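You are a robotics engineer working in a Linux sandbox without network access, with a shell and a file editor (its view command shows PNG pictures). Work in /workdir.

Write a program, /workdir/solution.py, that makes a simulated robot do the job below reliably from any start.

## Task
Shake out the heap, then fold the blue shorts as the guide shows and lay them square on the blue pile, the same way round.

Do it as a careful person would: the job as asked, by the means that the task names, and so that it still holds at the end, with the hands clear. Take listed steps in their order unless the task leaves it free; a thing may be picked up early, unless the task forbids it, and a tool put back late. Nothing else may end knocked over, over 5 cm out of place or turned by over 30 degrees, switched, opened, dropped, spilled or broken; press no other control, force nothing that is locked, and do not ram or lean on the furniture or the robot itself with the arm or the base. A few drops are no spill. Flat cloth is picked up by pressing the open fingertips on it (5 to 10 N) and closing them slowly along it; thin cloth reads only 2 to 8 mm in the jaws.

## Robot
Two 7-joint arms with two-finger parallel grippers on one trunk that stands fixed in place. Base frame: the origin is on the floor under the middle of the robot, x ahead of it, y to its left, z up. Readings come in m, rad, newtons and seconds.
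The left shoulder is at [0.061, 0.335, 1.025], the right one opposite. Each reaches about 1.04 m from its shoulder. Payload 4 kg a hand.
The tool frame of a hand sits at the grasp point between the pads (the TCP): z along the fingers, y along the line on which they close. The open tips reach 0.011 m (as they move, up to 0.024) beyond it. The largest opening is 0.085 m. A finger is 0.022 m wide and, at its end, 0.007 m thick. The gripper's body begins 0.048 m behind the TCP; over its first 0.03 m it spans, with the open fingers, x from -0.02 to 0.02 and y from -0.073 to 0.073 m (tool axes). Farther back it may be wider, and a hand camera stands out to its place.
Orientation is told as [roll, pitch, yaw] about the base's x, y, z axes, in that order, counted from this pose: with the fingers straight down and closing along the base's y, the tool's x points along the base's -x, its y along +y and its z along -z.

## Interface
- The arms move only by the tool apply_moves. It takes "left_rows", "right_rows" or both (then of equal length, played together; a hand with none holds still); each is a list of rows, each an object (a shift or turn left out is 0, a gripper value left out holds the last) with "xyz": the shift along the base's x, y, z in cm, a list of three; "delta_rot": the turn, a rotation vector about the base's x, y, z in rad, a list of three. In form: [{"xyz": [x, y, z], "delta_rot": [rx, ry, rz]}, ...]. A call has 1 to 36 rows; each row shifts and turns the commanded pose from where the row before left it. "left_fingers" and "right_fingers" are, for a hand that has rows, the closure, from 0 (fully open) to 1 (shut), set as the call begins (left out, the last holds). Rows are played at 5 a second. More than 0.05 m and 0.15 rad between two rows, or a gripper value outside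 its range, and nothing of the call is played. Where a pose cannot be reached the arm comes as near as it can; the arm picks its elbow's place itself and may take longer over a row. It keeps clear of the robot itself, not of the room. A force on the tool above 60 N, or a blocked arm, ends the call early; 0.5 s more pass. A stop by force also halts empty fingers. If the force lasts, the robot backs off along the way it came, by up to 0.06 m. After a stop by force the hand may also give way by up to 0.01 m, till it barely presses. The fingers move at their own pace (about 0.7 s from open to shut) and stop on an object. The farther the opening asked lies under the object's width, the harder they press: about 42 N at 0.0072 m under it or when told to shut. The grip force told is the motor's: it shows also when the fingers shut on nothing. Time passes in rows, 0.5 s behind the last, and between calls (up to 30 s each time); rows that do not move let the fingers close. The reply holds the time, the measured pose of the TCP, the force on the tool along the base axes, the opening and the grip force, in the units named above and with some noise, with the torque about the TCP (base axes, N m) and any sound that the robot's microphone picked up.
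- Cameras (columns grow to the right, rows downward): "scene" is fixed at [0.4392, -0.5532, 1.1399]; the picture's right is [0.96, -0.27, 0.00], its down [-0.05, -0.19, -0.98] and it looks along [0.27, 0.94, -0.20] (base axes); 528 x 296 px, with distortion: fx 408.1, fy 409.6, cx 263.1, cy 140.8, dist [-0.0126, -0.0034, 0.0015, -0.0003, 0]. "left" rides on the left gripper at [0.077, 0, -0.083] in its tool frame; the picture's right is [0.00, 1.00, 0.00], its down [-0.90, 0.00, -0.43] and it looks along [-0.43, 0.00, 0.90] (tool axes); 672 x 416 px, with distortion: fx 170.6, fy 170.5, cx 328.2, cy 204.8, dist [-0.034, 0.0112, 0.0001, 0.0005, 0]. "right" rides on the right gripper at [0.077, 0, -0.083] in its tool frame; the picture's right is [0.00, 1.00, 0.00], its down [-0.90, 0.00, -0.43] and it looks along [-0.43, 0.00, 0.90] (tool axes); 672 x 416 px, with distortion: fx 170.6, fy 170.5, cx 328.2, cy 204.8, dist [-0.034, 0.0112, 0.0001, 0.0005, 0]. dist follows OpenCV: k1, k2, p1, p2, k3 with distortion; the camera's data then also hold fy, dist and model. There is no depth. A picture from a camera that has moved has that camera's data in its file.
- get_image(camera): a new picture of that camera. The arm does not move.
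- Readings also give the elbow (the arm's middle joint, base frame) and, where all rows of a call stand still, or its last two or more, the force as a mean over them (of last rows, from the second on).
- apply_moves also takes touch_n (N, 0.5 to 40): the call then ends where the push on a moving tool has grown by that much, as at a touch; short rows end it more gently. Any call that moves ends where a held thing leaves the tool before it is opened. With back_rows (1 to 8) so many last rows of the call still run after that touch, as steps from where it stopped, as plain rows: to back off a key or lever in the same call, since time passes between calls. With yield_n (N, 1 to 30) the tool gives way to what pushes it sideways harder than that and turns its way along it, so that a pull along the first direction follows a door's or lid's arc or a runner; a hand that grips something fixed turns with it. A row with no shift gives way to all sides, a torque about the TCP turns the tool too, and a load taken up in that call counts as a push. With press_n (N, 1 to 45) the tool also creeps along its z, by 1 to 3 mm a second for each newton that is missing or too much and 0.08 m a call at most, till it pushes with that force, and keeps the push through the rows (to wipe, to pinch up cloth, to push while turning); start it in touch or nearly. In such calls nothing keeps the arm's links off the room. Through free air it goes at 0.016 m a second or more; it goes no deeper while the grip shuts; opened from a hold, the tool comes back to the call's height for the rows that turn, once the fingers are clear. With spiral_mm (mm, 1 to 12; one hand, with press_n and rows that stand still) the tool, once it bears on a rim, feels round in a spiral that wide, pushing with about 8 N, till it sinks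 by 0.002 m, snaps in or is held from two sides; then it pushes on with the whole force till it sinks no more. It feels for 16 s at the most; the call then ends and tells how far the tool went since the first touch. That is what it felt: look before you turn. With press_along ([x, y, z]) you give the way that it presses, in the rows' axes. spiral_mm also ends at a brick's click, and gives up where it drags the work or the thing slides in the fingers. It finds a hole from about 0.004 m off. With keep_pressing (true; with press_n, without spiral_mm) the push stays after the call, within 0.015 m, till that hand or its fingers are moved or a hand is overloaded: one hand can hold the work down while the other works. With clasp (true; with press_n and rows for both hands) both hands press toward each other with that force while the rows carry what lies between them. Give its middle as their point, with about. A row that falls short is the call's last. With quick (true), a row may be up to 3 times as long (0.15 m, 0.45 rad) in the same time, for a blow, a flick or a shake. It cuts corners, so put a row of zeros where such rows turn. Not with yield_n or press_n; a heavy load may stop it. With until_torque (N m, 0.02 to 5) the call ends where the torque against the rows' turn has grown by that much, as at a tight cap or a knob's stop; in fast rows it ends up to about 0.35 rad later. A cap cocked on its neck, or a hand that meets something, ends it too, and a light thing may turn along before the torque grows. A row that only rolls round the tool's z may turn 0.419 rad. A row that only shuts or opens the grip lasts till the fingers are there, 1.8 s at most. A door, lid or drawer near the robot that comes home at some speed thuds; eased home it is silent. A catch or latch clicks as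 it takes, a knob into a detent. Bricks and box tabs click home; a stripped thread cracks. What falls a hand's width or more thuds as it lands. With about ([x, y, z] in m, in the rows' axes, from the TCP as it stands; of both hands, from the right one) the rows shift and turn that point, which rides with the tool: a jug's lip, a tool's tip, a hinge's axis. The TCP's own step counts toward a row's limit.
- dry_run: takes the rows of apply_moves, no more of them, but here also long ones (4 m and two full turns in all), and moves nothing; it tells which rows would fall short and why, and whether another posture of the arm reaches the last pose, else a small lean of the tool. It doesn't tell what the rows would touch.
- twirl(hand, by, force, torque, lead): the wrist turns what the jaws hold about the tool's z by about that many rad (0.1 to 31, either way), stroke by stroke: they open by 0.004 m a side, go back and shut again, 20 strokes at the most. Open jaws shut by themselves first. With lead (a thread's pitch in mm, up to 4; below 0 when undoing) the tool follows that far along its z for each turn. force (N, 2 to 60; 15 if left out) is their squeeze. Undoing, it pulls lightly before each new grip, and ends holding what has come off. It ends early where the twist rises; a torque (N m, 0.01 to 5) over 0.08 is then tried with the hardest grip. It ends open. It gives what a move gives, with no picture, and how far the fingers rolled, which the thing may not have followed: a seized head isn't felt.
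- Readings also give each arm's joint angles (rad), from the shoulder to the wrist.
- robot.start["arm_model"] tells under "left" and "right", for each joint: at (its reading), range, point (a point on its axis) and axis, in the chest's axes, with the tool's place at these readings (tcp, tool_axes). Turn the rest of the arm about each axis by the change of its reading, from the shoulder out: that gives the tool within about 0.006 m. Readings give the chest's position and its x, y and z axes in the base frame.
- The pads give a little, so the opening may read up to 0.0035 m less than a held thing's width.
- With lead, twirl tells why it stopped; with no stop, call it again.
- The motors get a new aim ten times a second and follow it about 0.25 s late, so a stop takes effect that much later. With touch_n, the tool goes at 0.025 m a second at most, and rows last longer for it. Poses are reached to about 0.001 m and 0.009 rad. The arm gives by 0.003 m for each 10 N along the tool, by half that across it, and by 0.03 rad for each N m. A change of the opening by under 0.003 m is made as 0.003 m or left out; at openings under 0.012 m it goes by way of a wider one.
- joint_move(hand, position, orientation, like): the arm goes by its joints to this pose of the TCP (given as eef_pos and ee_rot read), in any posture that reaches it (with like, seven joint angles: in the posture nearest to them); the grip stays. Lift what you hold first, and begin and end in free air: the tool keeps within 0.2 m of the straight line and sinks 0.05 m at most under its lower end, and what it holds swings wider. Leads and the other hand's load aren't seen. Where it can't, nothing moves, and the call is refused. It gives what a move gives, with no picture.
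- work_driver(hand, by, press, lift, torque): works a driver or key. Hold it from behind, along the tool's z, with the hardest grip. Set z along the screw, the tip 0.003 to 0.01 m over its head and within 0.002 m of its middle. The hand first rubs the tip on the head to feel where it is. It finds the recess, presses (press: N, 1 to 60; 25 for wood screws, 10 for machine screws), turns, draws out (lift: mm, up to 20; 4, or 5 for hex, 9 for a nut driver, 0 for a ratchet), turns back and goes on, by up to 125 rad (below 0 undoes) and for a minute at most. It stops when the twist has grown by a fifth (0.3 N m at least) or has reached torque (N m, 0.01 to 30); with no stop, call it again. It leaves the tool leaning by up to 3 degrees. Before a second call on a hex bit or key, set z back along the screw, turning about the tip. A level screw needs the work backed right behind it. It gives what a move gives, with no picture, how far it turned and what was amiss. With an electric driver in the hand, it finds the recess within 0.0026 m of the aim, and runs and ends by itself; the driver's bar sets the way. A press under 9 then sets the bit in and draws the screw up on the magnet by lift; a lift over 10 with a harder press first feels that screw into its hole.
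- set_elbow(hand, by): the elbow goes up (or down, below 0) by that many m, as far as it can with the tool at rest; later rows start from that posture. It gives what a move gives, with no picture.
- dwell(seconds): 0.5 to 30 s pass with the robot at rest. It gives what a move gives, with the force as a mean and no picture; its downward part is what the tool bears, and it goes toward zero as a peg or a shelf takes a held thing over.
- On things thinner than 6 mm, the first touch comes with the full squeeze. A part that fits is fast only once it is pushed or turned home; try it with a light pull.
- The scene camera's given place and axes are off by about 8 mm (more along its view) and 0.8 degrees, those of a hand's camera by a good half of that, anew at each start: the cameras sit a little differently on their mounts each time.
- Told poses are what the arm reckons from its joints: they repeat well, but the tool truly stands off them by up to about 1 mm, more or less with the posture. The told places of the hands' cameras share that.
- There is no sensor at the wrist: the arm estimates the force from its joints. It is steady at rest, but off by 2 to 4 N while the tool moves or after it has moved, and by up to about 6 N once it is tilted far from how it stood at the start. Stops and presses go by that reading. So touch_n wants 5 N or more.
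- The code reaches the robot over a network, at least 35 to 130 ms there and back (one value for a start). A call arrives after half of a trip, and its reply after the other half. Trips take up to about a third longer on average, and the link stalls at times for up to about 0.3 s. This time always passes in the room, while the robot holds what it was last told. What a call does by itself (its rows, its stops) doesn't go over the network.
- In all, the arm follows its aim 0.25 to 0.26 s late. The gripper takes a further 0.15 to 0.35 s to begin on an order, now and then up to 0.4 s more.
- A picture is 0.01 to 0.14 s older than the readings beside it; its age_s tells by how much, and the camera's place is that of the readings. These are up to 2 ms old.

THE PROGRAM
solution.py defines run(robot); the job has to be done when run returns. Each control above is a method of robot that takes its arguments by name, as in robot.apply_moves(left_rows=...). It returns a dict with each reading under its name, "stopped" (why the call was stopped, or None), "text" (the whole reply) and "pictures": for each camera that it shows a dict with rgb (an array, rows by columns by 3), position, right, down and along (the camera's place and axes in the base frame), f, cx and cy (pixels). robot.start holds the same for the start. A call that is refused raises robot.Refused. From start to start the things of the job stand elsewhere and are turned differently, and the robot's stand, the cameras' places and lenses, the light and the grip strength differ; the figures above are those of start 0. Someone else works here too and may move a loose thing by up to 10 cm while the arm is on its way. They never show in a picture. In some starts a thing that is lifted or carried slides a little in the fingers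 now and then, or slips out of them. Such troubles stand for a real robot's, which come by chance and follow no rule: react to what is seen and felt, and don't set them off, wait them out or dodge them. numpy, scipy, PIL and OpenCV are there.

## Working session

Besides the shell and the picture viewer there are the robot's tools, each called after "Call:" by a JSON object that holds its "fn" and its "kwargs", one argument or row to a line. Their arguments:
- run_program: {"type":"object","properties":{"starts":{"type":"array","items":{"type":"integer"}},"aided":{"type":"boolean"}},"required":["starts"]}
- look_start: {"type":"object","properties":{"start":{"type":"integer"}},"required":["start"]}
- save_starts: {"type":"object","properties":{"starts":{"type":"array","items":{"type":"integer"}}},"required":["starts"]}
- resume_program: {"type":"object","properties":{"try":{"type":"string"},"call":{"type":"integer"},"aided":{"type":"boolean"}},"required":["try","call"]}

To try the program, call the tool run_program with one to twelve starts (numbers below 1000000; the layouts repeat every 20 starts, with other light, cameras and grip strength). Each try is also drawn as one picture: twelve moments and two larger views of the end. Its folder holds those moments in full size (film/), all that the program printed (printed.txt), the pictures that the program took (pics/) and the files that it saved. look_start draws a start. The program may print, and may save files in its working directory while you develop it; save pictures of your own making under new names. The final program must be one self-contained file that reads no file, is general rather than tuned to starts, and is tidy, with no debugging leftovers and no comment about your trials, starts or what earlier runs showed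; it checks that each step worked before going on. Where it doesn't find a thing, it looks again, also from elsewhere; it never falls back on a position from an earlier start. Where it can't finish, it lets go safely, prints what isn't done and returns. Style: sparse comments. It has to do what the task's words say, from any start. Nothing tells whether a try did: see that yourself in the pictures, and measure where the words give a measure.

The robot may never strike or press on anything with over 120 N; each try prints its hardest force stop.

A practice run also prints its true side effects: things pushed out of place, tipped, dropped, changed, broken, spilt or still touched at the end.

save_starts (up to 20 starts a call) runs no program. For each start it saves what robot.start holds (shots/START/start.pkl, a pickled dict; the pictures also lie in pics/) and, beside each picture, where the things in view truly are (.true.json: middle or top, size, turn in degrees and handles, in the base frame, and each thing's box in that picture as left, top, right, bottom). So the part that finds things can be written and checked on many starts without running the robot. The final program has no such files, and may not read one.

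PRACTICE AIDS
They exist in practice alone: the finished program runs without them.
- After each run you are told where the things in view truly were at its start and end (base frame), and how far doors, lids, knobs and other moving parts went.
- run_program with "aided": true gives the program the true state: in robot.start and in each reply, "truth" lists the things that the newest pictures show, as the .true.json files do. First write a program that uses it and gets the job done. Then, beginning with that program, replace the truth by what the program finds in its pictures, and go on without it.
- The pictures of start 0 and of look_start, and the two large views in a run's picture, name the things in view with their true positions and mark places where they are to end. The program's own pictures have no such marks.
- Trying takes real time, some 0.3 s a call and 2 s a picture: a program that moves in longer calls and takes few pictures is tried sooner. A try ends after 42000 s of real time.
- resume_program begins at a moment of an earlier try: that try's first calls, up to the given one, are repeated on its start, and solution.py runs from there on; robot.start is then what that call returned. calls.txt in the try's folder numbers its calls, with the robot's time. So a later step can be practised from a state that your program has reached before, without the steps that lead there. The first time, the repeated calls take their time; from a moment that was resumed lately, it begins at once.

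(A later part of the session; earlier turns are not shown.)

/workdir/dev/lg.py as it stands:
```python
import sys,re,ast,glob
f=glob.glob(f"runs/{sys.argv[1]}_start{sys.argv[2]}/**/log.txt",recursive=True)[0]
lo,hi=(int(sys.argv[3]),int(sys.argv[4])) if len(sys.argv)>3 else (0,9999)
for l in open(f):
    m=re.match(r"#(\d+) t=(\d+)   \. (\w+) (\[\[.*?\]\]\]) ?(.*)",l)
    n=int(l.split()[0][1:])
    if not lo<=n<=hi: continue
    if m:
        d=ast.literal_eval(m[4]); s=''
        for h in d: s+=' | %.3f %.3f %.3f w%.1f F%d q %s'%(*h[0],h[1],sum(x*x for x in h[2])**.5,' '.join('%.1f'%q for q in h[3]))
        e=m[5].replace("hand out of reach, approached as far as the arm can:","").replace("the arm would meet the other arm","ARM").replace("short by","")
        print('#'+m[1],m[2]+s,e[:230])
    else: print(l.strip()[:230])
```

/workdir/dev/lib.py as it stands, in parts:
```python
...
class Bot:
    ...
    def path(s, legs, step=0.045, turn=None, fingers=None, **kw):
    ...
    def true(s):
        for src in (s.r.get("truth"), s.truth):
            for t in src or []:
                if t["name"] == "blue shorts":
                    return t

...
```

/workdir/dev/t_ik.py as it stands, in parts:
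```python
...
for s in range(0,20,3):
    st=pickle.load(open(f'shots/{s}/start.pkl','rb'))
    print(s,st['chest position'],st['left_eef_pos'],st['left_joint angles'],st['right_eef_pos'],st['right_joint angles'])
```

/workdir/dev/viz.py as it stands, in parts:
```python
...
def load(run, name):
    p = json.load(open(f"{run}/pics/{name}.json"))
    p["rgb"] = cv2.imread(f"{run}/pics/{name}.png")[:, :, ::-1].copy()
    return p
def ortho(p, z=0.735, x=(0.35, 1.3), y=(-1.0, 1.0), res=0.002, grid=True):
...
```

View /workdir/v/b.png

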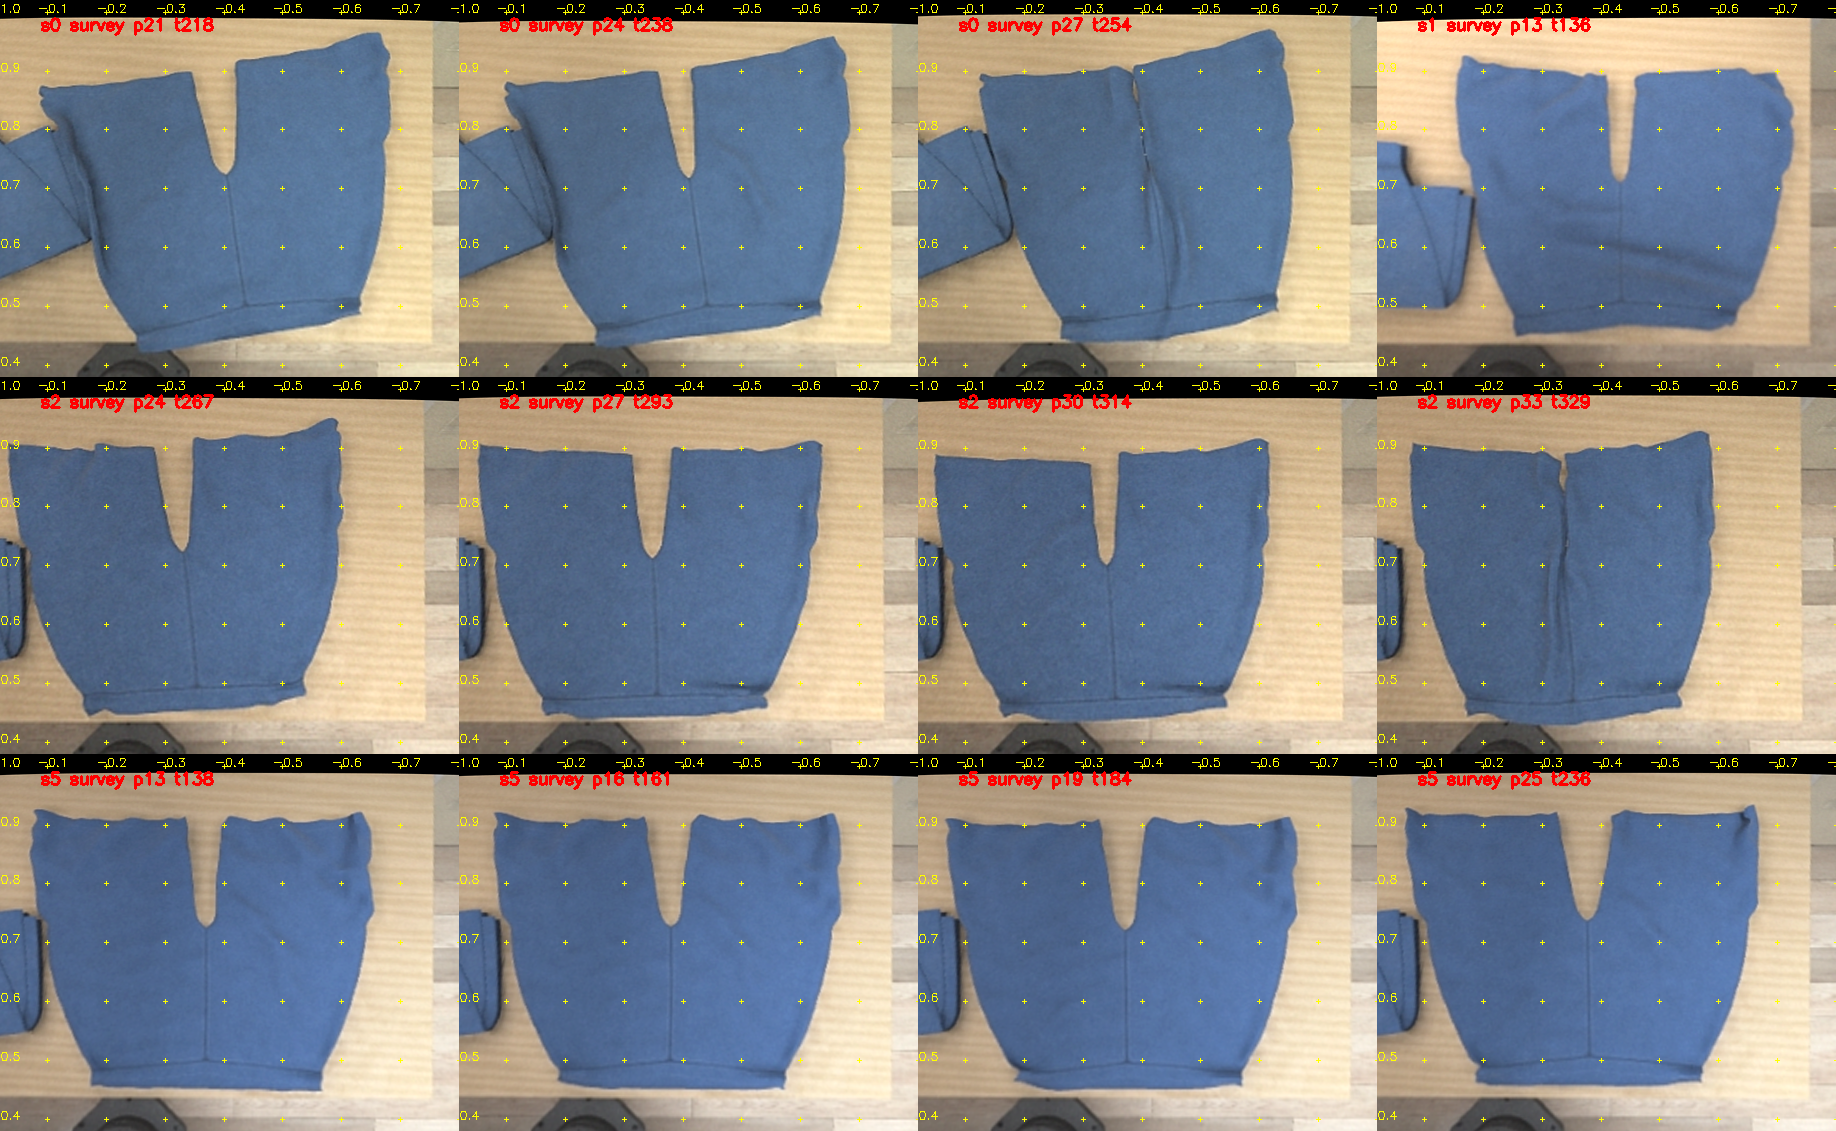

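```bash
cd /workdir && python3 dev/tv.py 022 '1:survey:1,1:hang1,1:fold2,1:hang2,6:survey:3,6:hang1,6:fold2,6:hang2' 0.38,1.02,-0.80,-0.02 0.0017 4; cp v/b.png v/c.png;  python3 dev/tv.py 022 '1:placed,6:placed' 0.42,0.95,-0.3,0.3 0.0008 4 0.775; python3 dev/lg.py 022 0 99 106 | cut -c1-200; python3 dev/lg.py 022 2 127 134 | cut -c1-200; for s in 1 6; do grep -A1 -E "^#[0-9]+ t=[0-9]+ (fold1|fold2|hang2|placed)" runs/022_start$s/log.txt | cut -c1-260; echo; done
```

```text
#99 t=238 survey p24 0.211
#99 t=238     true [[0.946, -0.648, 0.749], [0.862, -0.104, 0.754], [0.432, -0.252, 0.743], [0.484, -0.627, 0.744]] [0.449, -0.44, 0.739] 0.89 0.775
#99 t=238 waist p24 [0.454, -0.445, 0.133] 1.0 [[0.004, 0.195], [0.01, -0.185]] True [[0.449, 0.036], [0.446, -0.03]] [[0.462, 0.288], [0.467, -0.27]]
#99 t=238     true [[0.946, -0.648, 0.749], [0.862, -0.104, 0.754], [0.432, -0.252, 0.743], [0.484, -0.627, 0.744]] [0.449, -0.44, 0.739] 0.89 0.775
#99 t=238 STEP fold_legs
#99 t=238 fold1 p24 {'left': [0.478, -0.442], 'right': [0.875, -0.386]} {'left': 0.048, 'right': 0.085} [[-0.477, 0.864], [0.088, 0.326]]
#99 t=238     true [[0.946, -0.648, 0.749], [0.862, -0.104, 0.754], [0.432, -0.252, 0.743], [0.484, -0.627, 0.744]] [0.449, -0.44, 0.739] 0.89 0.775
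#100 241 | 0.472 -0.439 0.761 w47.5 F0 q 1.4 1.4 0.4 0.7 0.6 0.6 -1.4 | 0.870 -0.386 0.763 w84.7 F2 q -0.1 1.2 -0.1 1.0 -0.0 0.5 0.3 
#101 242 | 0.473 -0.440 0.759 w47.9 F5 q 1.4 1.4 0.4 0.7 0.6 0.6 -1.4 | 0.871 -0.386 0.758 w85.1 F2 q -0.1 1.2 -0.1 1.0 -0.0 0.5 0.3 
#102 248 | 0.474 -0.442 0.760 w4.6 F10 q 1.4 1.4 0.4 0.7 0.6 0.6 -1.4 | 0.874 -0.390 0.763 w2.3 F10 q -0.2 1.2 -0.1 1.0 -0.0 0.5 0.3 
#103 249 | 0.473 -0.441 0.758 w47.5 F5 q 1.4 1.4 0.4 0.7 0.6 0.6 -1.4 | 0.870 -0.387 0.756 w85.1 F2 q -0.2 1.2 -0.1 1.0 -0.0 0.5 0.3 
#104 251 | 0.455 -0.427 0.855 w47.5 F5 q 1.5 1.2 0.5 0.8 0.4 0.6 -1.2 | 0.856 -0.387 0.864 w85.1 F3 q -0.2 1.0 -0.1 1.0 -0.0 0.6 0.2 ['the right upper arm leant on something, up to 7 N']
#105 254 | 0.540 0.016 1.163 w85.1 F2 q 0.8 0.5 0.3 0.8 -0.1 1.7 -0.5 | 0.542 -0.420 1.163 w85.1 F2 q -0.3 0.3 -0.1 1.2 -0.0 1.5 0.2 
#106 t=254 pile p25 [0.692, -0.012, 0.413] 0.837
#106 t=254     true [[[0.688, -0.013, 0.759], -66.0], [[0.669, -0.005, 0.743], -67.0]]
#127 t=314 survey p30 0.214
#127 t=314     true [[0.889, -0.063, 0.753], [0.909, -0.617, 0.753], [0.465, -0.551, 0.736], [0.45, -0.175, 0.742]] [0.439, -0.365, 0.737] 0.91 0.763
#127 t=314 waist p30 [0.442, -0.363, 0.052] 1.0 [[0.022, 0.19], [0.014, -0.182]] True [[0.432, 0.028], [0.448, -0.031]] [[0.457, 0.281], [0.456, -0.276]]
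#127 t=314     true [[0.889, -0.063, 0.753], [0.909, -0.617, 0.753], [0.465, -0.551, 0.736], [0.45, -0.175, 0.742]] [0.439, -0.365, 0.737] 0.91 0.763
#127 t=314 STEP fold_legs
#127 t=314 fold1 p30 {'left': [0.466, -0.362], 'right': [0.86, -0.343]} {'left': 0.036, 'right': 0.085} [[-0.493, 0.845], [0.19, 0.333]]
#127 t=314     true [[0.889, -0.063, 0.753], [0.909, -0.617, 0.753], [0.465, -0.551, 0.736], [0.45, -0.175, 0.742]] [0.439, -0.365, 0.737] 0.91 0.763
#128 318 | 0.461 -0.360 0.762 w35.6 F2 q 1.5 1.2 0.6 1.2 0.8 0.2 -1.7 | 0.855 -0.344 0.763 w84.8 F2 q -0.2 1.1 -0.2 1.1 0.1 0.4 0.3 
#129 319 | 0.461 -0.361 0.760 w36.0 F8 q 1.5 1.3 0.6 1.2 0.8 0.2 -1.7 | 0.854 -0.344 0.755 w84.8 F2 q -0.2 1.2 -0.2 1.1 0.1 0.4 0.3 
#130 323 | 0.461 -0.362 0.761 w5.2 F10 q 1.5 1.3 0.6 1.2 0.8 0.2 -1.7 | 0.859 -0.346 0.763 w2.3 F10 q -0.2 1.1 -0.2 1.0 0.1 0.4 0.3 
#131 324 | 0.461 -0.361 0.760 w36.0 F7 q 1.5 1.3 0.6 1.2 0.8 0.2 -1.7 | 0.855 -0.344 0.756 w85.2 F2 q -0.2 1.1 -0.2 1.1 0.1 0.4 0.3 
#132 326 | 0.442 -0.350 0.859 w36.0 F2 q 1.5 1.0 0.5 1.3 0.8 0.3 -1.6 | 0.842 -0.346 0.869 w85.2 F1 q -0.2 1.0 -0.2 1.1 0.1 0.6 0.2 
#133 329 | 0.541 0.108 1.161 w85.2 F1 q 0.5 0.4 0.1 1.0 0.1 1.6 -0.5 | 0.540 -0.420 1.159 w85.2 F1 q -0.3 0.3 -0.2 1.2 0.0 1.5 0.2 
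#134 t=329 pile p31 [0.67, 0.079, 0.117] 0.978
#134 t=329     true [[[0.668, 0.08, 0.759], -83.0], [[0.659, 0.079, 0.743], -84.0]]
#54 t=136 fold1 p13 {'left': [0.496, -0.431], 'right': [0.867, -0.431]} {'left': 0.048, 'right': 0.085} [[-0.503, 0.84], [-0.018, 0.324]]
#54 t=136     true [[0.876, -0.681, 0.736], [0.92, -0.167, 0.75], [0.449, -0.257, 0.737], [0.467, -0.617, 0.738]] [0.474, -0.443, 0.736] 0.88 0.767
--
#67 t=166 fold2 p17 [0.621, -0.206, 4.142] [[0.5, -0.423], [0.714, -0.568]] [0.168, 0.259, 0.482, 0.954, -0.103, 0.043, [-0.009, 0.003]]
#67 t=166     true [[0.583, -0.717, 0.742], [0.619, -0.709, 0.758], [0.787, -0.264, 0.745], [0.778, -0.305, 0.747]] [0.632, -0.21, 0.739] 0.45 0.777
--
#72 t=178 hang2 p18 0.203 [7.5, 9.5]
#72 t=178     true [[0.73, -0.128, 0.889], [0.692, -0.142, 0.934], [0.778, -0.04, 0.8], [0.744, -0.063, 0.82]] [0.747, 0.111, 0.81] 0.08 1.096
--
#87 t=209 placed p22 [0.03, 0.002, -0.005, -0.01, -0.002, -0.004, -0.009, -0.003] 0.983
#87 t=209     true [[0.707, -0.14, 0.78], [0.644, -0.155, 0.768], [0.807, -0.053, 0.777], [0.787, -0.072, 0.779]] [0.797, 0.105, 0.767] 0.31 0.796

#77 t=187 fold1 p19 {'left': [0.476, -0.437], 'right': [0.873, -0.377]} {'left': 0.036, 'right': 0.085} [[-0.527, 0.863], [0.198, 0.321]]
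#77 t=187     true [[0.945, -0.636, 0.752], [0.863, -0.113, 0.759], [0.436, -0.25, 0.744], [0.474, -0.622, 0.747]] [0.447, -0.436, 0.737] 0.88 0.791
--
#89 t=211 fold2 p23 [0.62, -0.205, 4.142] [[0.502, -0.423], [0.695, -0.575]] [0.166, 0.246, 0.491, 0.972, -0.015, -0.041, [-0.008, 0.015]]
#89 t=211     true [[0.565, -0.74, 0.742], [0.592, -0.72, 0.758], [0.769, -0.317, 0.74], [0.681, -0.332, 0.736]] [0.713, -0.353, 0.739] 0.46 0.782
--
#94 t=224 hang2 p24 0.19 [6.7, 6.7]
#94 t=224     true [[0.794, -0.108, 0.873], [0.755, -0.12, 0.925], [0.858, -0.008, 0.834], [0.761, -0.031, 0.831]] [0.795, 0.114, 0.816] 0.11 1.096
--
#109 t=254 placed p28 [0.022, -0.009, -0.002, -0.014, 0.001, -0.005, -0.002, 0.0] 1.0
#109 t=254     true [[0.78, -0.127, 0.776], [0.705, -0.139, 0.768], [0.817, -0.015, 0.805], [0.821, -0.039, 0.767]] [0.811, 0.114, 0.784] 0.32 0.81
```

View /workdir/v/c.png

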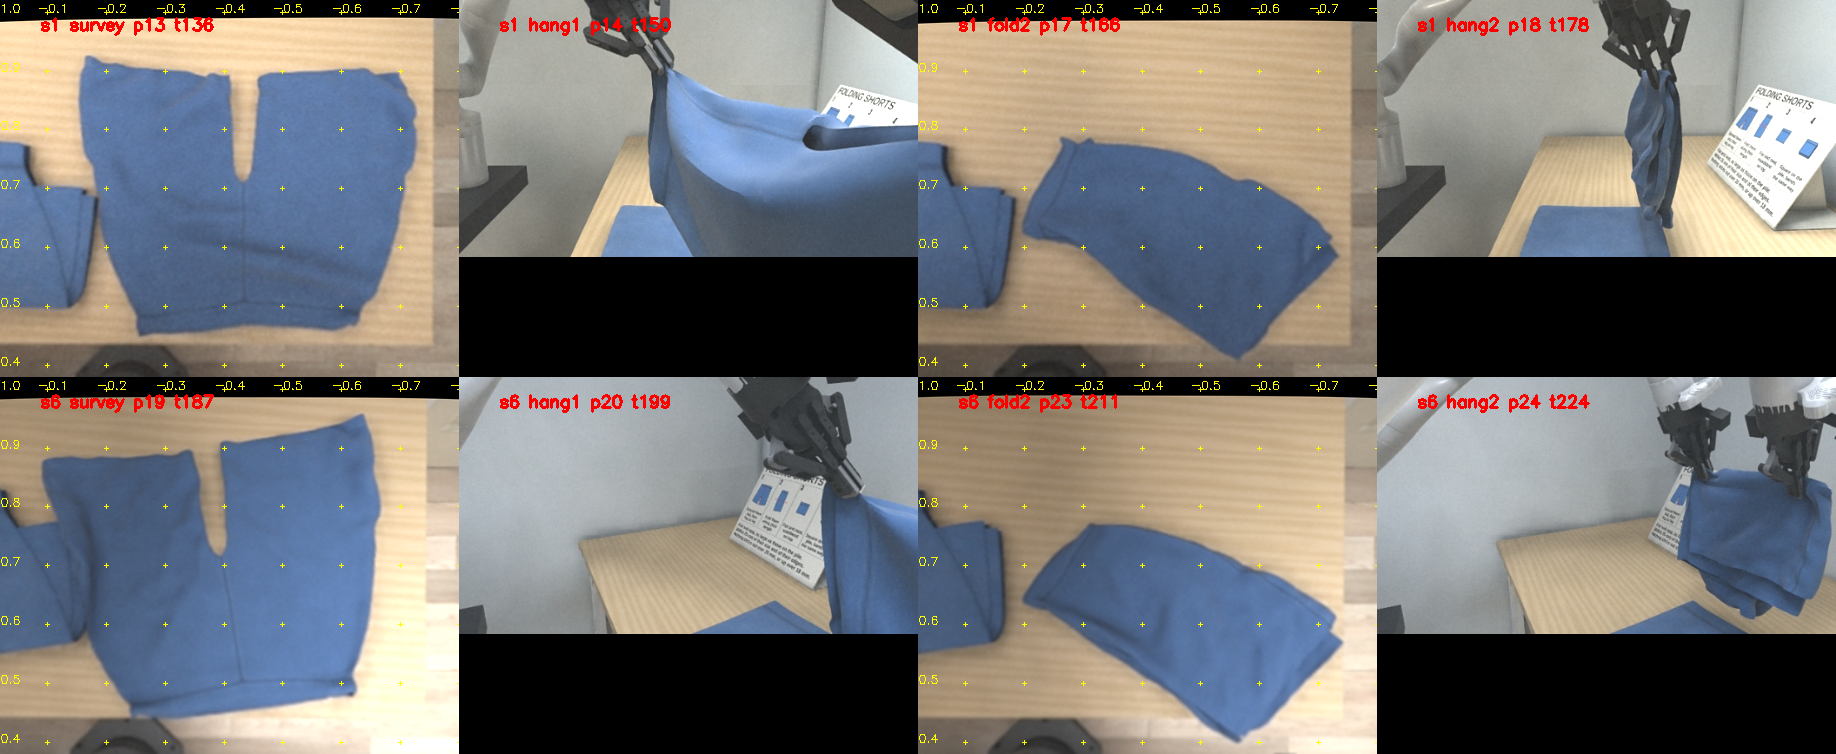

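View /workdir/v/b.png

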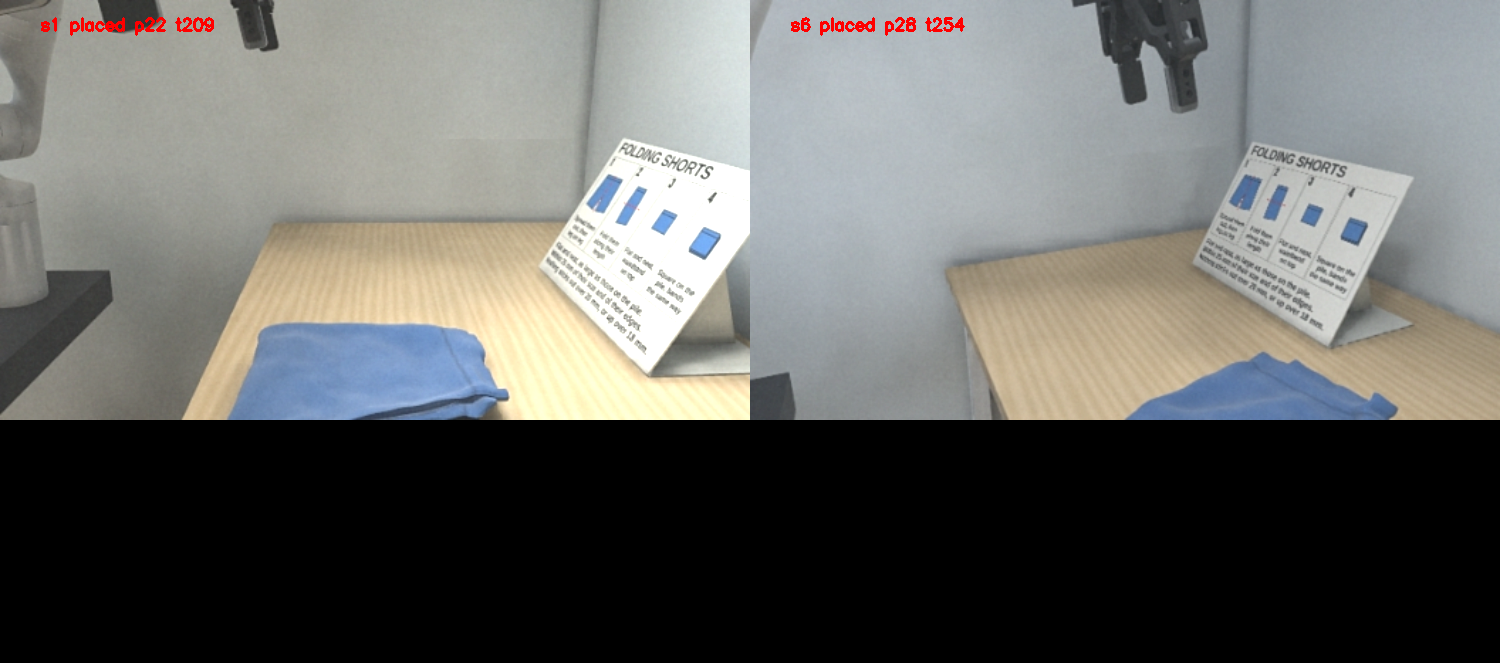

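```bash
cd /workdir && python3 dev/tv.py 022 '3:survey:2,3:survey:3,3:survey:4,3:survey:7,4:survey:4,4:survey:5,4:survey:6,4:survey:7,7:survey:2,7:survey:3,7:survey:4,7:survey:6' 0.38,1.02,-0.80,-0.02 0.0017 4
```

```text
(no output)
```

View /workdir/v/b.png

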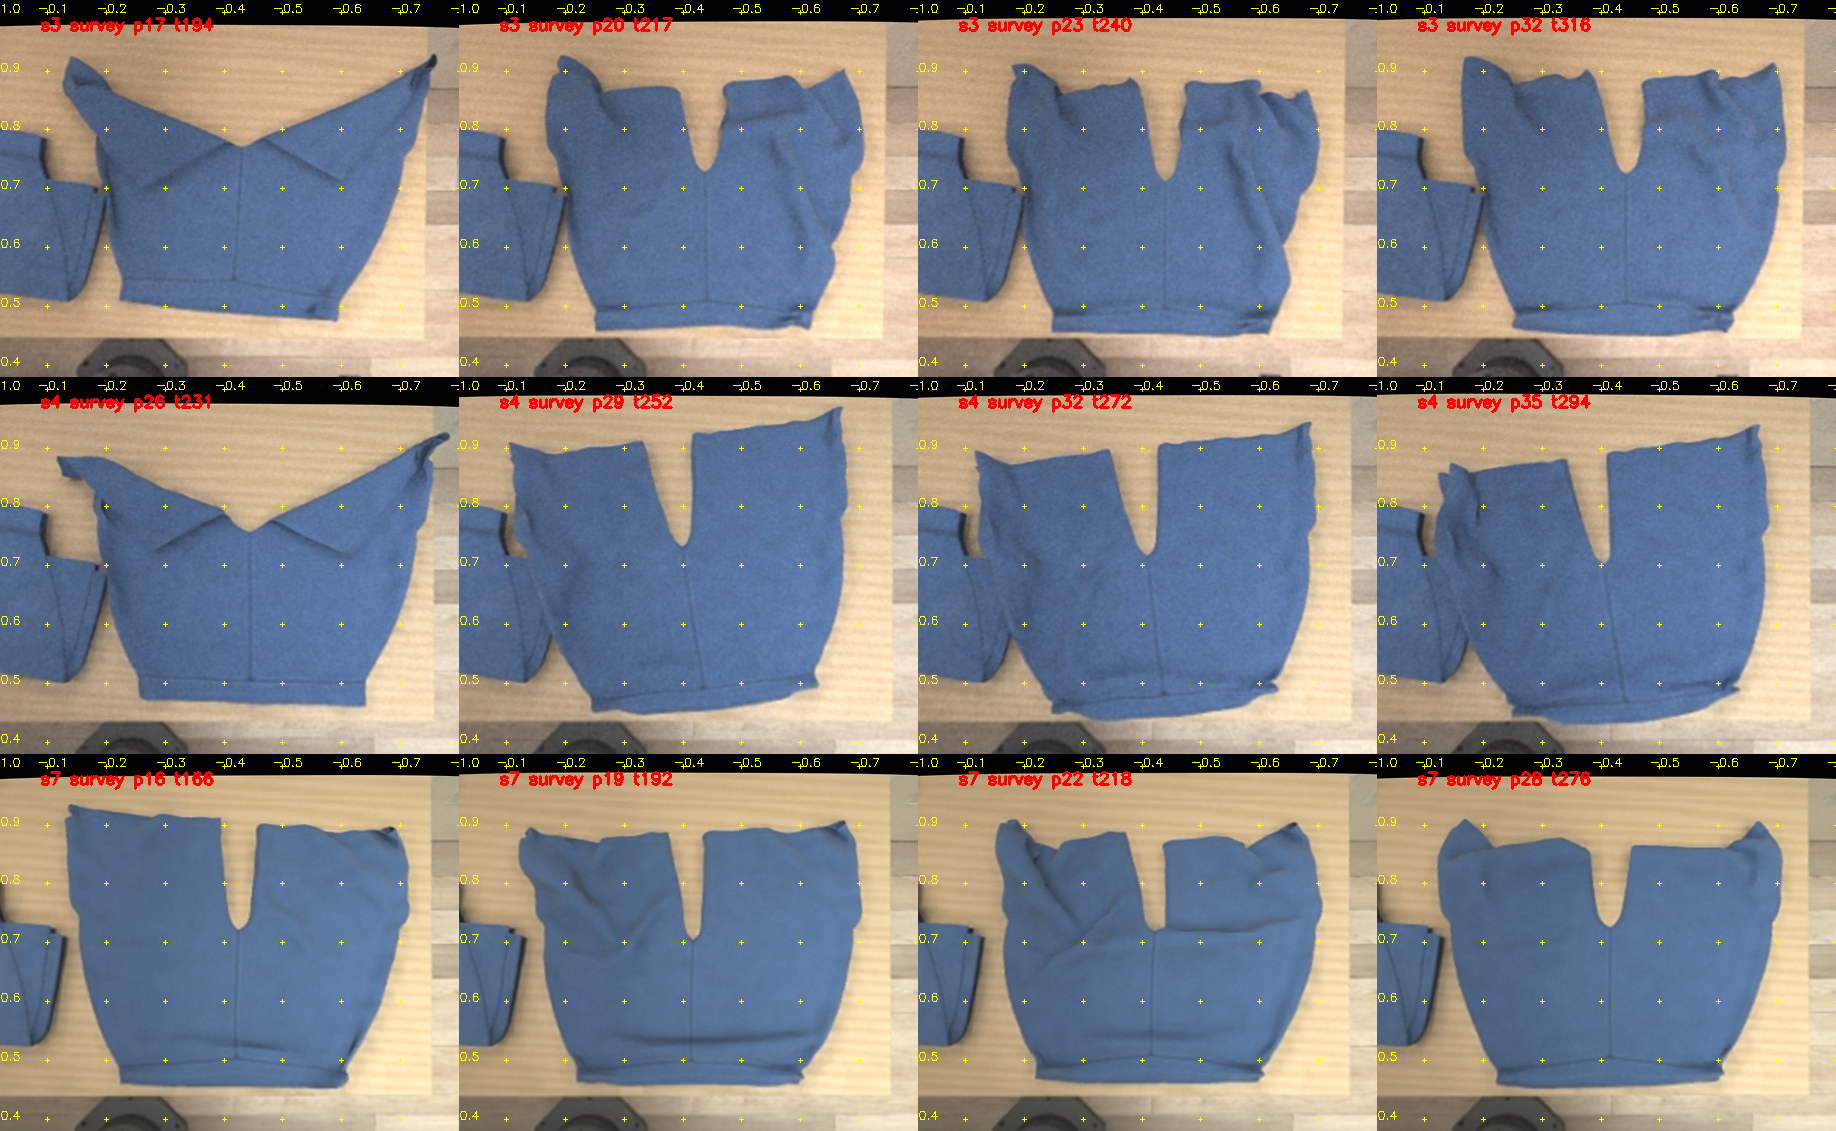

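```bash
cd /workdir && python3 dev/lg.py 022 3 82 100 | grep -v true | cut -c1-330;  python3 dev/lg.py 022 7 66 90 | grep -v true | cut -c1-330; python3 -c "
import json,glob
for f in sorted(glob.glob('shots/*/pics/*scene.true.json'))[:20]:
    d=json.load(open(f)); d=d if isinstance(d,list) else d.get('things',d)
    print(f,[ (t['name'],t.get('centre'),t.get('yaw')) for t in d if 'shorts' not in t['name']])
" | head -5; ls shots/0 shots/0/pics
```

```text
#82 214 | 0.483 -0.270 0.763 w44.5 F4 q 0.8 1.3 -0.8 0.7 0.8 1.2 0.3 | 0.482 -0.604 0.761 w45.2 F1 q -0.2 0.9 0.5 1.7 -0.6 0.8 -0.5 
#83 215 | 0.480 -0.266 0.873 w44.9 F2 q 0.8 1.2 -0.8 0.6 0.8 1.4 0.4 | 0.482 -0.604 0.876 w45.2 F1 q -0.2 0.7 0.6 1.6 -0.4 1.0 -0.6 
#84 217 | 0.541 -0.014 1.164 w84.8 F1 q 0.6 0.6 -0.3 0.6 0.4 1.8 -0.7 | 0.539 -0.420 1.160 w85.2 F0 q 0.0 0.3 0.3 1.2 -0.1 1.5 0.3 
#85 t=217 pile p18 [0.657, -0.043, -0.134] 0.913
#87 t=217 survey p20 0.186
#87 t=217 waist p20 [0.466, -0.446, 0.039] 0.982 [[0.001, 0.186], [-0.008, -0.17]] True [[0.396, 0.039], [0.402, -0.047]] [[0.459, 0.232], [0.416, -0.245]]
#87 t=217 STEP spread
#88 220 | 0.482 -0.276 0.762 w44.9 F2 q 0.8 1.3 -0.7 0.6 0.6 1.2 0.4 | 0.486 -0.598 0.761 w45.2 F1 q -0.2 0.9 0.5 1.7 -0.6 0.8 -0.5 
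#89 221 | 0.483 -0.276 0.760 w44.9 F6 q 0.8 1.3 -0.7 0.6 0.6 1.2 0.4 | 0.487 -0.598 0.759 w45.6 F8 q -0.2 0.9 0.5 1.7 -0.6 0.8 -0.5 
#90 224 | 0.484 -0.278 0.763 w4.8 F8 q 0.8 1.3 -0.7 0.6 0.6 1.2 0.4 | 0.490 -0.599 0.762 w7.5 F10 q -0.2 0.9 0.5 1.7 -0.6 0.8 -0.5 
#91 235 | 0.482 -0.275 0.765 w4.4 F6 q 0.8 1.3 -0.8 0.7 0.8 1.2 0.3 | 0.482 -0.601 0.764 w4.4 F3 q -0.2 0.9 0.6 1.7 -0.6 0.8 -0.5 
#92 236 | 0.481 -0.274 0.762 w44.9 F4 q 0.8 1.3 -0.8 0.7 0.8 1.2 0.3 | 0.481 -0.601 0.762 w45.2 F1 q -0.2 0.9 0.6 1.7 -0.6 0.8 -0.5 
#93 237 | 0.478 -0.270 0.873 w44.9 F2 q 0.8 1.2 -0.8 0.6 0.7 1.4 0.4 | 0.482 -0.600 0.877 w45.2 F1 q -0.2 0.7 0.7 1.6 -0.5 1.1 -0.6 
#94 240 | 0.541 -0.014 1.163 w84.8 F1 q 0.6 0.6 -0.3 0.6 0.3 1.8 -0.7 | 0.540 -0.421 1.160 w85.2 F1 q 0.1 0.3 0.4 1.2 -0.2 1.5 0.3 
#95 t=240 pile p21 [0.657, -0.044, -0.132] 0.902
#97 t=240 survey p23 0.184
#97 t=240 waist p23 [0.452, -0.442, -0.002] 0.995 [[0.006, 0.186], [0.002, -0.171]] True [[0.421, 0.052], [0.421, -0.039]] [[0.449, 0.255], [0.404, -0.239]]
#97 t=240 STEP spread
#98 242 | 0.480 -0.272 0.762 w44.9 F1 q 0.8 1.3 -0.6 0.7 0.5 1.2 0.5 | 0.476 -0.594 0.761 w45.2 F1 q -0.2 0.9 0.6 1.7 -0.6 0.8 -0.5 
#99 244 | 0.481 -0.272 0.760 w45.2 F7 q 0.8 1.3 -0.6 0.7 0.5 1.2 0.5 | 0.479 -0.595 0.760 w36.4 F10 q -0.2 0.9 0.6 1.7 -0.6 0.8 -0.5 
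#100 247 | 0.482 -0.275 0.763 w8.1 F9 q 0.8 1.3 -0.6 0.6 0.5 1.2 0.5 | 0.478 -0.595 0.761 w7.5 F10 q -0.2 0.9 0.6 1.7 -0.6 0.8 -0.5 
#67 t=166 survey p16 0.219
#67 t=166 waist p16 [0.454, -0.42, -0.0] 0.957 [[0.009, 0.19], [0.005, -0.182]] True [[0.45, 0.031], [0.439, -0.041]] [[0.472, 0.279], [0.431, -0.269]]
#67 t=166 STEP spread
#68 169 | 0.485 -0.248 0.762 w45.3 F3 q 0.8 1.3 -0.6 0.6 0.5 1.2 0.5 | 0.481 -0.585 0.760 w44.9 F4 q -0.7 0.8 -0.2 1.7 0.2 0.7 -1.2 
#69 170 | 0.485 -0.248 0.759 w45.3 F6 q 0.8 1.3 -0.6 0.6 0.5 1.2 0.5 | 0.480 -0.585 0.760 w44.9 F7 q -0.7 0.8 -0.2 1.7 0.2 0.7 -1.2 
#70 176 | 0.486 -0.249 0.762 w7.1 F8 q 0.8 1.3 -0.6 0.6 0.5 1.2 0.5 | 0.481 -0.585 0.762 w4.8 F9 q -0.7 0.8 -0.2 1.7 0.2 0.7 -1.2 
#71 186 | 0.483 -0.246 0.764 w3.9 F9 q 0.8 1.3 -0.6 0.7 0.6 1.2 0.4 | 0.485 -0.582 0.765 w4.8 F4 q -0.7 0.8 -0.2 1.7 0.2 0.7 -1.2 
#72 188 | 0.483 -0.244 0.763 w45.5 F2 q 0.8 1.3 -0.6 0.7 0.6 1.2 0.4 | 0.484 -0.582 0.764 w44.9 F0 q -0.7 0.8 -0.2 1.7 0.2 0.7 -1.2 
#73 190 | 0.482 -0.242 0.877 w45.5 F1 q 0.8 1.2 -0.6 0.5 0.6 1.5 0.5 | 0.484 -0.582 0.879 w44.9 F0 q -0.7 0.6 -0.2 1.6 0.2 1.0 -1.2 
#74 192 | 0.540 0.050 1.162 w85.1 F3 q 0.5 0.5 -0.2 0.9 0.2 1.6 -0.6 | 0.540 -0.420 1.160 w84.9 F1 q -0.7 0.4 -0.7 1.2 0.2 1.5 0.0 
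#75 t=192 pile p17 [0.67, 0.021, -0.082] 0.957
#77 t=192 survey p19 0.205
#77 t=192 waist p19 [0.458, -0.413, -0.0] 0.92 [[0.008, 0.186], [0.003, -0.18]] True [[0.42, 0.043], [0.421, -0.027]] [[0.428, 0.273], [0.438, -0.259]]
#77 t=192 STEP spread
#78 195 | 0.488 -0.244 0.761 w45.3 F4 q 0.8 1.3 -0.6 0.6 0.5 1.2 0.5 | 0.483 -0.575 0.761 w44.9 F3 q -0.7 0.8 -0.2 1.7 0.2 0.7 -1.2 
#79 196 | 0.489 -0.244 0.760 w45.5 F6 q 0.8 1.3 -0.6 0.6 0.5 1.2 0.5 | 0.483 -0.576 0.759 w44.9 F6 q -0.6 0.8 -0.2 1.7 0.2 0.7 -1.2 
#80 202 | 0.489 -0.245 0.762 w7.1 F9 q 0.8 1.3 -0.5 0.6 0.5 1.2 0.5 | 0.483 -0.576 0.762 w6.0 F8 q -0.6 0.8 -0.2 1.7 0.2 0.7 -1.2 
#81 212 | 0.485 -0.246 0.765 w3.9 F4 q 0.8 1.3 -0.6 0.7 0.6 1.2 0.4 | 0.484 -0.582 0.765 w4.4 F5 q -0.6 0.8 -0.2 1.7 0.2 0.7 -1.2 
#82 214 | 0.484 -0.245 0.762 w45.3 F2 q 0.8 1.3 -0.6 0.7 0.6 1.2 0.4 | 0.484 -0.581 0.764 w44.4 F2 q -0.6 0.8 -0.2 1.7 0.2 0.7 -1.2 
#83 215 | 0.482 -0.243 0.875 w45.3 F1 q 0.8 1.2 -0.6 0.5 0.6 1.5 0.5 | 0.483 -0.582 0.879 w44.4 F2 q -0.6 0.6 -0.1 1.6 0.1 1.0 -1.1 
#84 218 | 0.540 0.051 1.162 w85.1 F3 q 0.5 0.5 -0.2 0.9 0.2 1.6 -0.6 | 0.540 -0.419 1.160 w84.9 F2 q -0.6 0.3 -0.6 1.2 0.2 1.5 0.1 
#85 t=218 pile p20 [0.67, 0.021, -0.084] 0.967
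#87 t=218 survey p22 0.196
#87 t=218 waist p22 [0.46, -0.415, -0.0] 0.983 [[0.011, 0.188], [0.006, -0.18]] True [[0.418, 0.046], [0.404, -0.028]] [[0.434, 0.252], [0.433, -0.248]]
#87 t=218 nowaist p22 0.983
#87 t=218 STEP hang_by
#87 t=218 tips p22 {'left': [0.894, -0.163], 'right': [0.893, -0.663]}
#88 221 | 0.864 -0.175 0.760 w50.4 F5 q 0.7 1.5 0.1 0.6 0.6 0.3 -0.9 | 0.863 -0.651 0.763 w49.9 F2 q -0.4 1.4 -0.3 0.5 0.3 0.8 -0.1 
#89 222 | 0.864 -0.175 0.759 w50.4 F5 q 0.7 1.5 0.1 0.5 0.6 0.3 -0.9 | 0.864 -0.651 0.760 w49.9 F3 q -0.4 1.4 -0.3 0.5 0.3 0.8 -0.1 
#90 226 | 0.865 -0.176 0.759 w2.8 F8 q 0.7 1.5 0.1 0.5 0.6 0.3 -0.9 | 0.866 -0.651 0.762 w3.7 F8 q -0.4 1.4 -0.3 0.5 0.3 0.8 -0.1 
shots/0/pics/000_scene.true.json []
shots/1/pics/000_scene.true.json []
shots/10/pics/000_scene.true.json []
shots/11/pics/000_scene.true.json []
shots/12/pics/000_scene.true.json []
shots/0:
pics
start.pkl

shots/0/pics:
000_left.json
000_left.png
000_left.true.json
000_right.json
000_right.png
000_right.true.json
000_scene.json
000_scene.png
000_scene.true.json
```

View /workdir/start0/pics/000_scene.png

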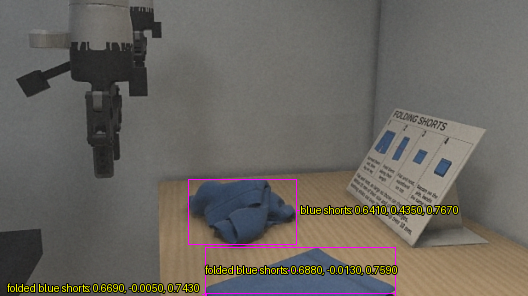

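```bash
cd /workdir && sed -n '/def spread/,/def fold_legs/p' src_019/d_job.py; cat dev/viz.py; ls runs | sed 's/_start.*//' | sort | uniq -c | tr '\n' ' '
```

```text
    def spread(self, waist, corners):
        """Takes the waistband by its ends, shakes the shorts and lays them out with the legs pointing away."""
        arms, middle = self.arms, self.lane()
        self.spreads += 1
        along, across = way(waist[2]), left_of(way(waist[2]))
        closing, inset, yaw = (across, vec(0.016, 0.034), 0.0) if V["waist"] == "c" else (along, vec(0.022, 0.018), -np.pi / 2)
        spots = {h: corner + inset[0] * along - SIDE[h] * inset[1] * across for h, corner in zip(HANDS, corners)}
        arms.pinch({h: touch(h, self.spot(spots[h]), closing)[0] for h in HANDS}, both(0.045), force=9)
        span = np.clip(norm(spots["left"] - spots["right"]) + 0.003 - 0.04 * (V["waist"] == "c"), 0.25, 0.335)

        def pair(x, z, dy=0.0, lean=0.5, **leg):
            return {**{h: carry(h, vec(x, middle + dy + SIDE[h] * span / 2, z), yaw, (lean, 0)) for h in HANDS}, **leg}

        hang = pair(0.6, 1.36)
        reach = 0.05 + 0.5 * (-0.38 - middle)
        last = {"a": pair(0.49, TABLE + 0.02, step=0.05)}.get(V["waist"], pair(0.48, TABLE + 0.012, lean=0.0, step=0.04))
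        arms.follow([raised({h: arms.pose(h) for h in HANDS}, 0.06), pair(0.6, 1.1), hang, *shaken(hang, 2), pair(0.6, 1.3, rows=3),
                     pair(0.86, 1.25, reach, rows=3), pair(0.86, 1.14, reach, step=0.14), pair(0.67, 0.94, 0.02, step=0.05), last])
        return self.decide() if self.survey(arms.let_go(both(0.045), force=0 if V["waist"] == "a" else 4)) else self.pick_up

    def fold_legs(self, waist, inner):
import pickle, json, numpy as np, cv2, sys
def project(p, P):
    d = np.asarray(P, float) - np.asarray(p["position"])
    z = d @ np.asarray(p["along"])
    zz = np.maximum(z, 1e-3)
    x = d @ np.asarray(p["right"]) / zz; y = d @ np.asarray(p["down"]) / zz
    k1, k2, p1, p2, k3 = p["dist"]
    r2 = np.minimum(x*x + y*y, 20)
    g = 1 + k1*r2 + k2*r2*r2 + k3*r2**3
    u = p["f"]*(x*g + 2*p1*x*y + p2*(r2+2*x*x)) + p["cx"]
    v = p["fy"]*(y*g + p1*(r2+2*y*y) + 2*p2*x*y) + p["cy"]
    bad = (z < 0.01) | (r2 > 7)
    return np.where(bad, -1e3, u), np.where(bad, -1e3, v)
def load(run, name):
    p = json.load(open(f"{run}/pics/{name}.json"))
    p["rgb"] = cv2.imread(f"{run}/pics/{name}.png")[:, :, ::-1].copy()
    return p
def ortho(p, z=0.735, x=(0.35, 1.3), y=(-1.0, 1.0), res=0.002, grid=True):
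    xs = np.arange(x[1], x[0], -res); ys = np.arange(y[1], y[0], -res)
    X, Y = np.meshgrid(xs, ys, indexing="ij")
    u, v = project(p, np.dstack([X, Y, np.full_like(X, z)]))
    im = cv2.remap(p["rgb"][:, :, ::-1].copy(), u.astype(np.float32), v.astype(np.float32), cv2.INTER_CUBIC)
    if grid:
        for gx in np.arange(np.ceil(x[0]*10)/10, x[1], 0.1):
            r = int(round((x[1]-gx)/res)); cv2.putText(im, f"{gx:.1f}", (0, r), 0, 0.4, (0,255,255), 1)
            for gy in np.arange(np.ceil(y[0]*10)/10, y[1], 0.1):
                c = int(round((y[1]-gy)/res)); cv2.drawMarker(im, (c, r), (0,255,255), cv2.MARKER_CROSS, 5)
        for gy in np.arange(np.ceil(y[0]*10)/10, y[1], 0.1):
            c = int(round((y[1]-gy)/res)); cv2.putText(im, f"{gy:.1f}", (c-10, 12), 0, 0.4, (0,255,255), 1)
    return im
      1 002       1 003       1 004       3 005       1 006       1 007      12 008       3 009       4 010      12 011       1 012       1 013       1 014       1 015       1 016       6 017       6 018      12 019      10 020       4 021       8 022 
```

```bash
cd /workdir && python3 - <<'E'
import sys,glob; sys.path.insert(0,'dev')
from viz import *
a=[]
for s in range(20):
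    p=load(f'shots/{s}','000_left')
    im=ortho(p,z=0.735,x=[0.38,1.25],y=[-0.3,0.9],res=0.0035)
    im=cv2.convertScaleAbs(im,alpha=170/max(60,np.percentile(im.mean(2),75)))
    cv2.putText(im,f"s{s}",(40,30),0,0.55,(0,0,255),2); a.append(im)
cv2.imwrite('v/b.png',np.vstack([np.hstack(a[i:i+5]) for i in range(0,20,5)]))
E
```

```text
(no output)
```

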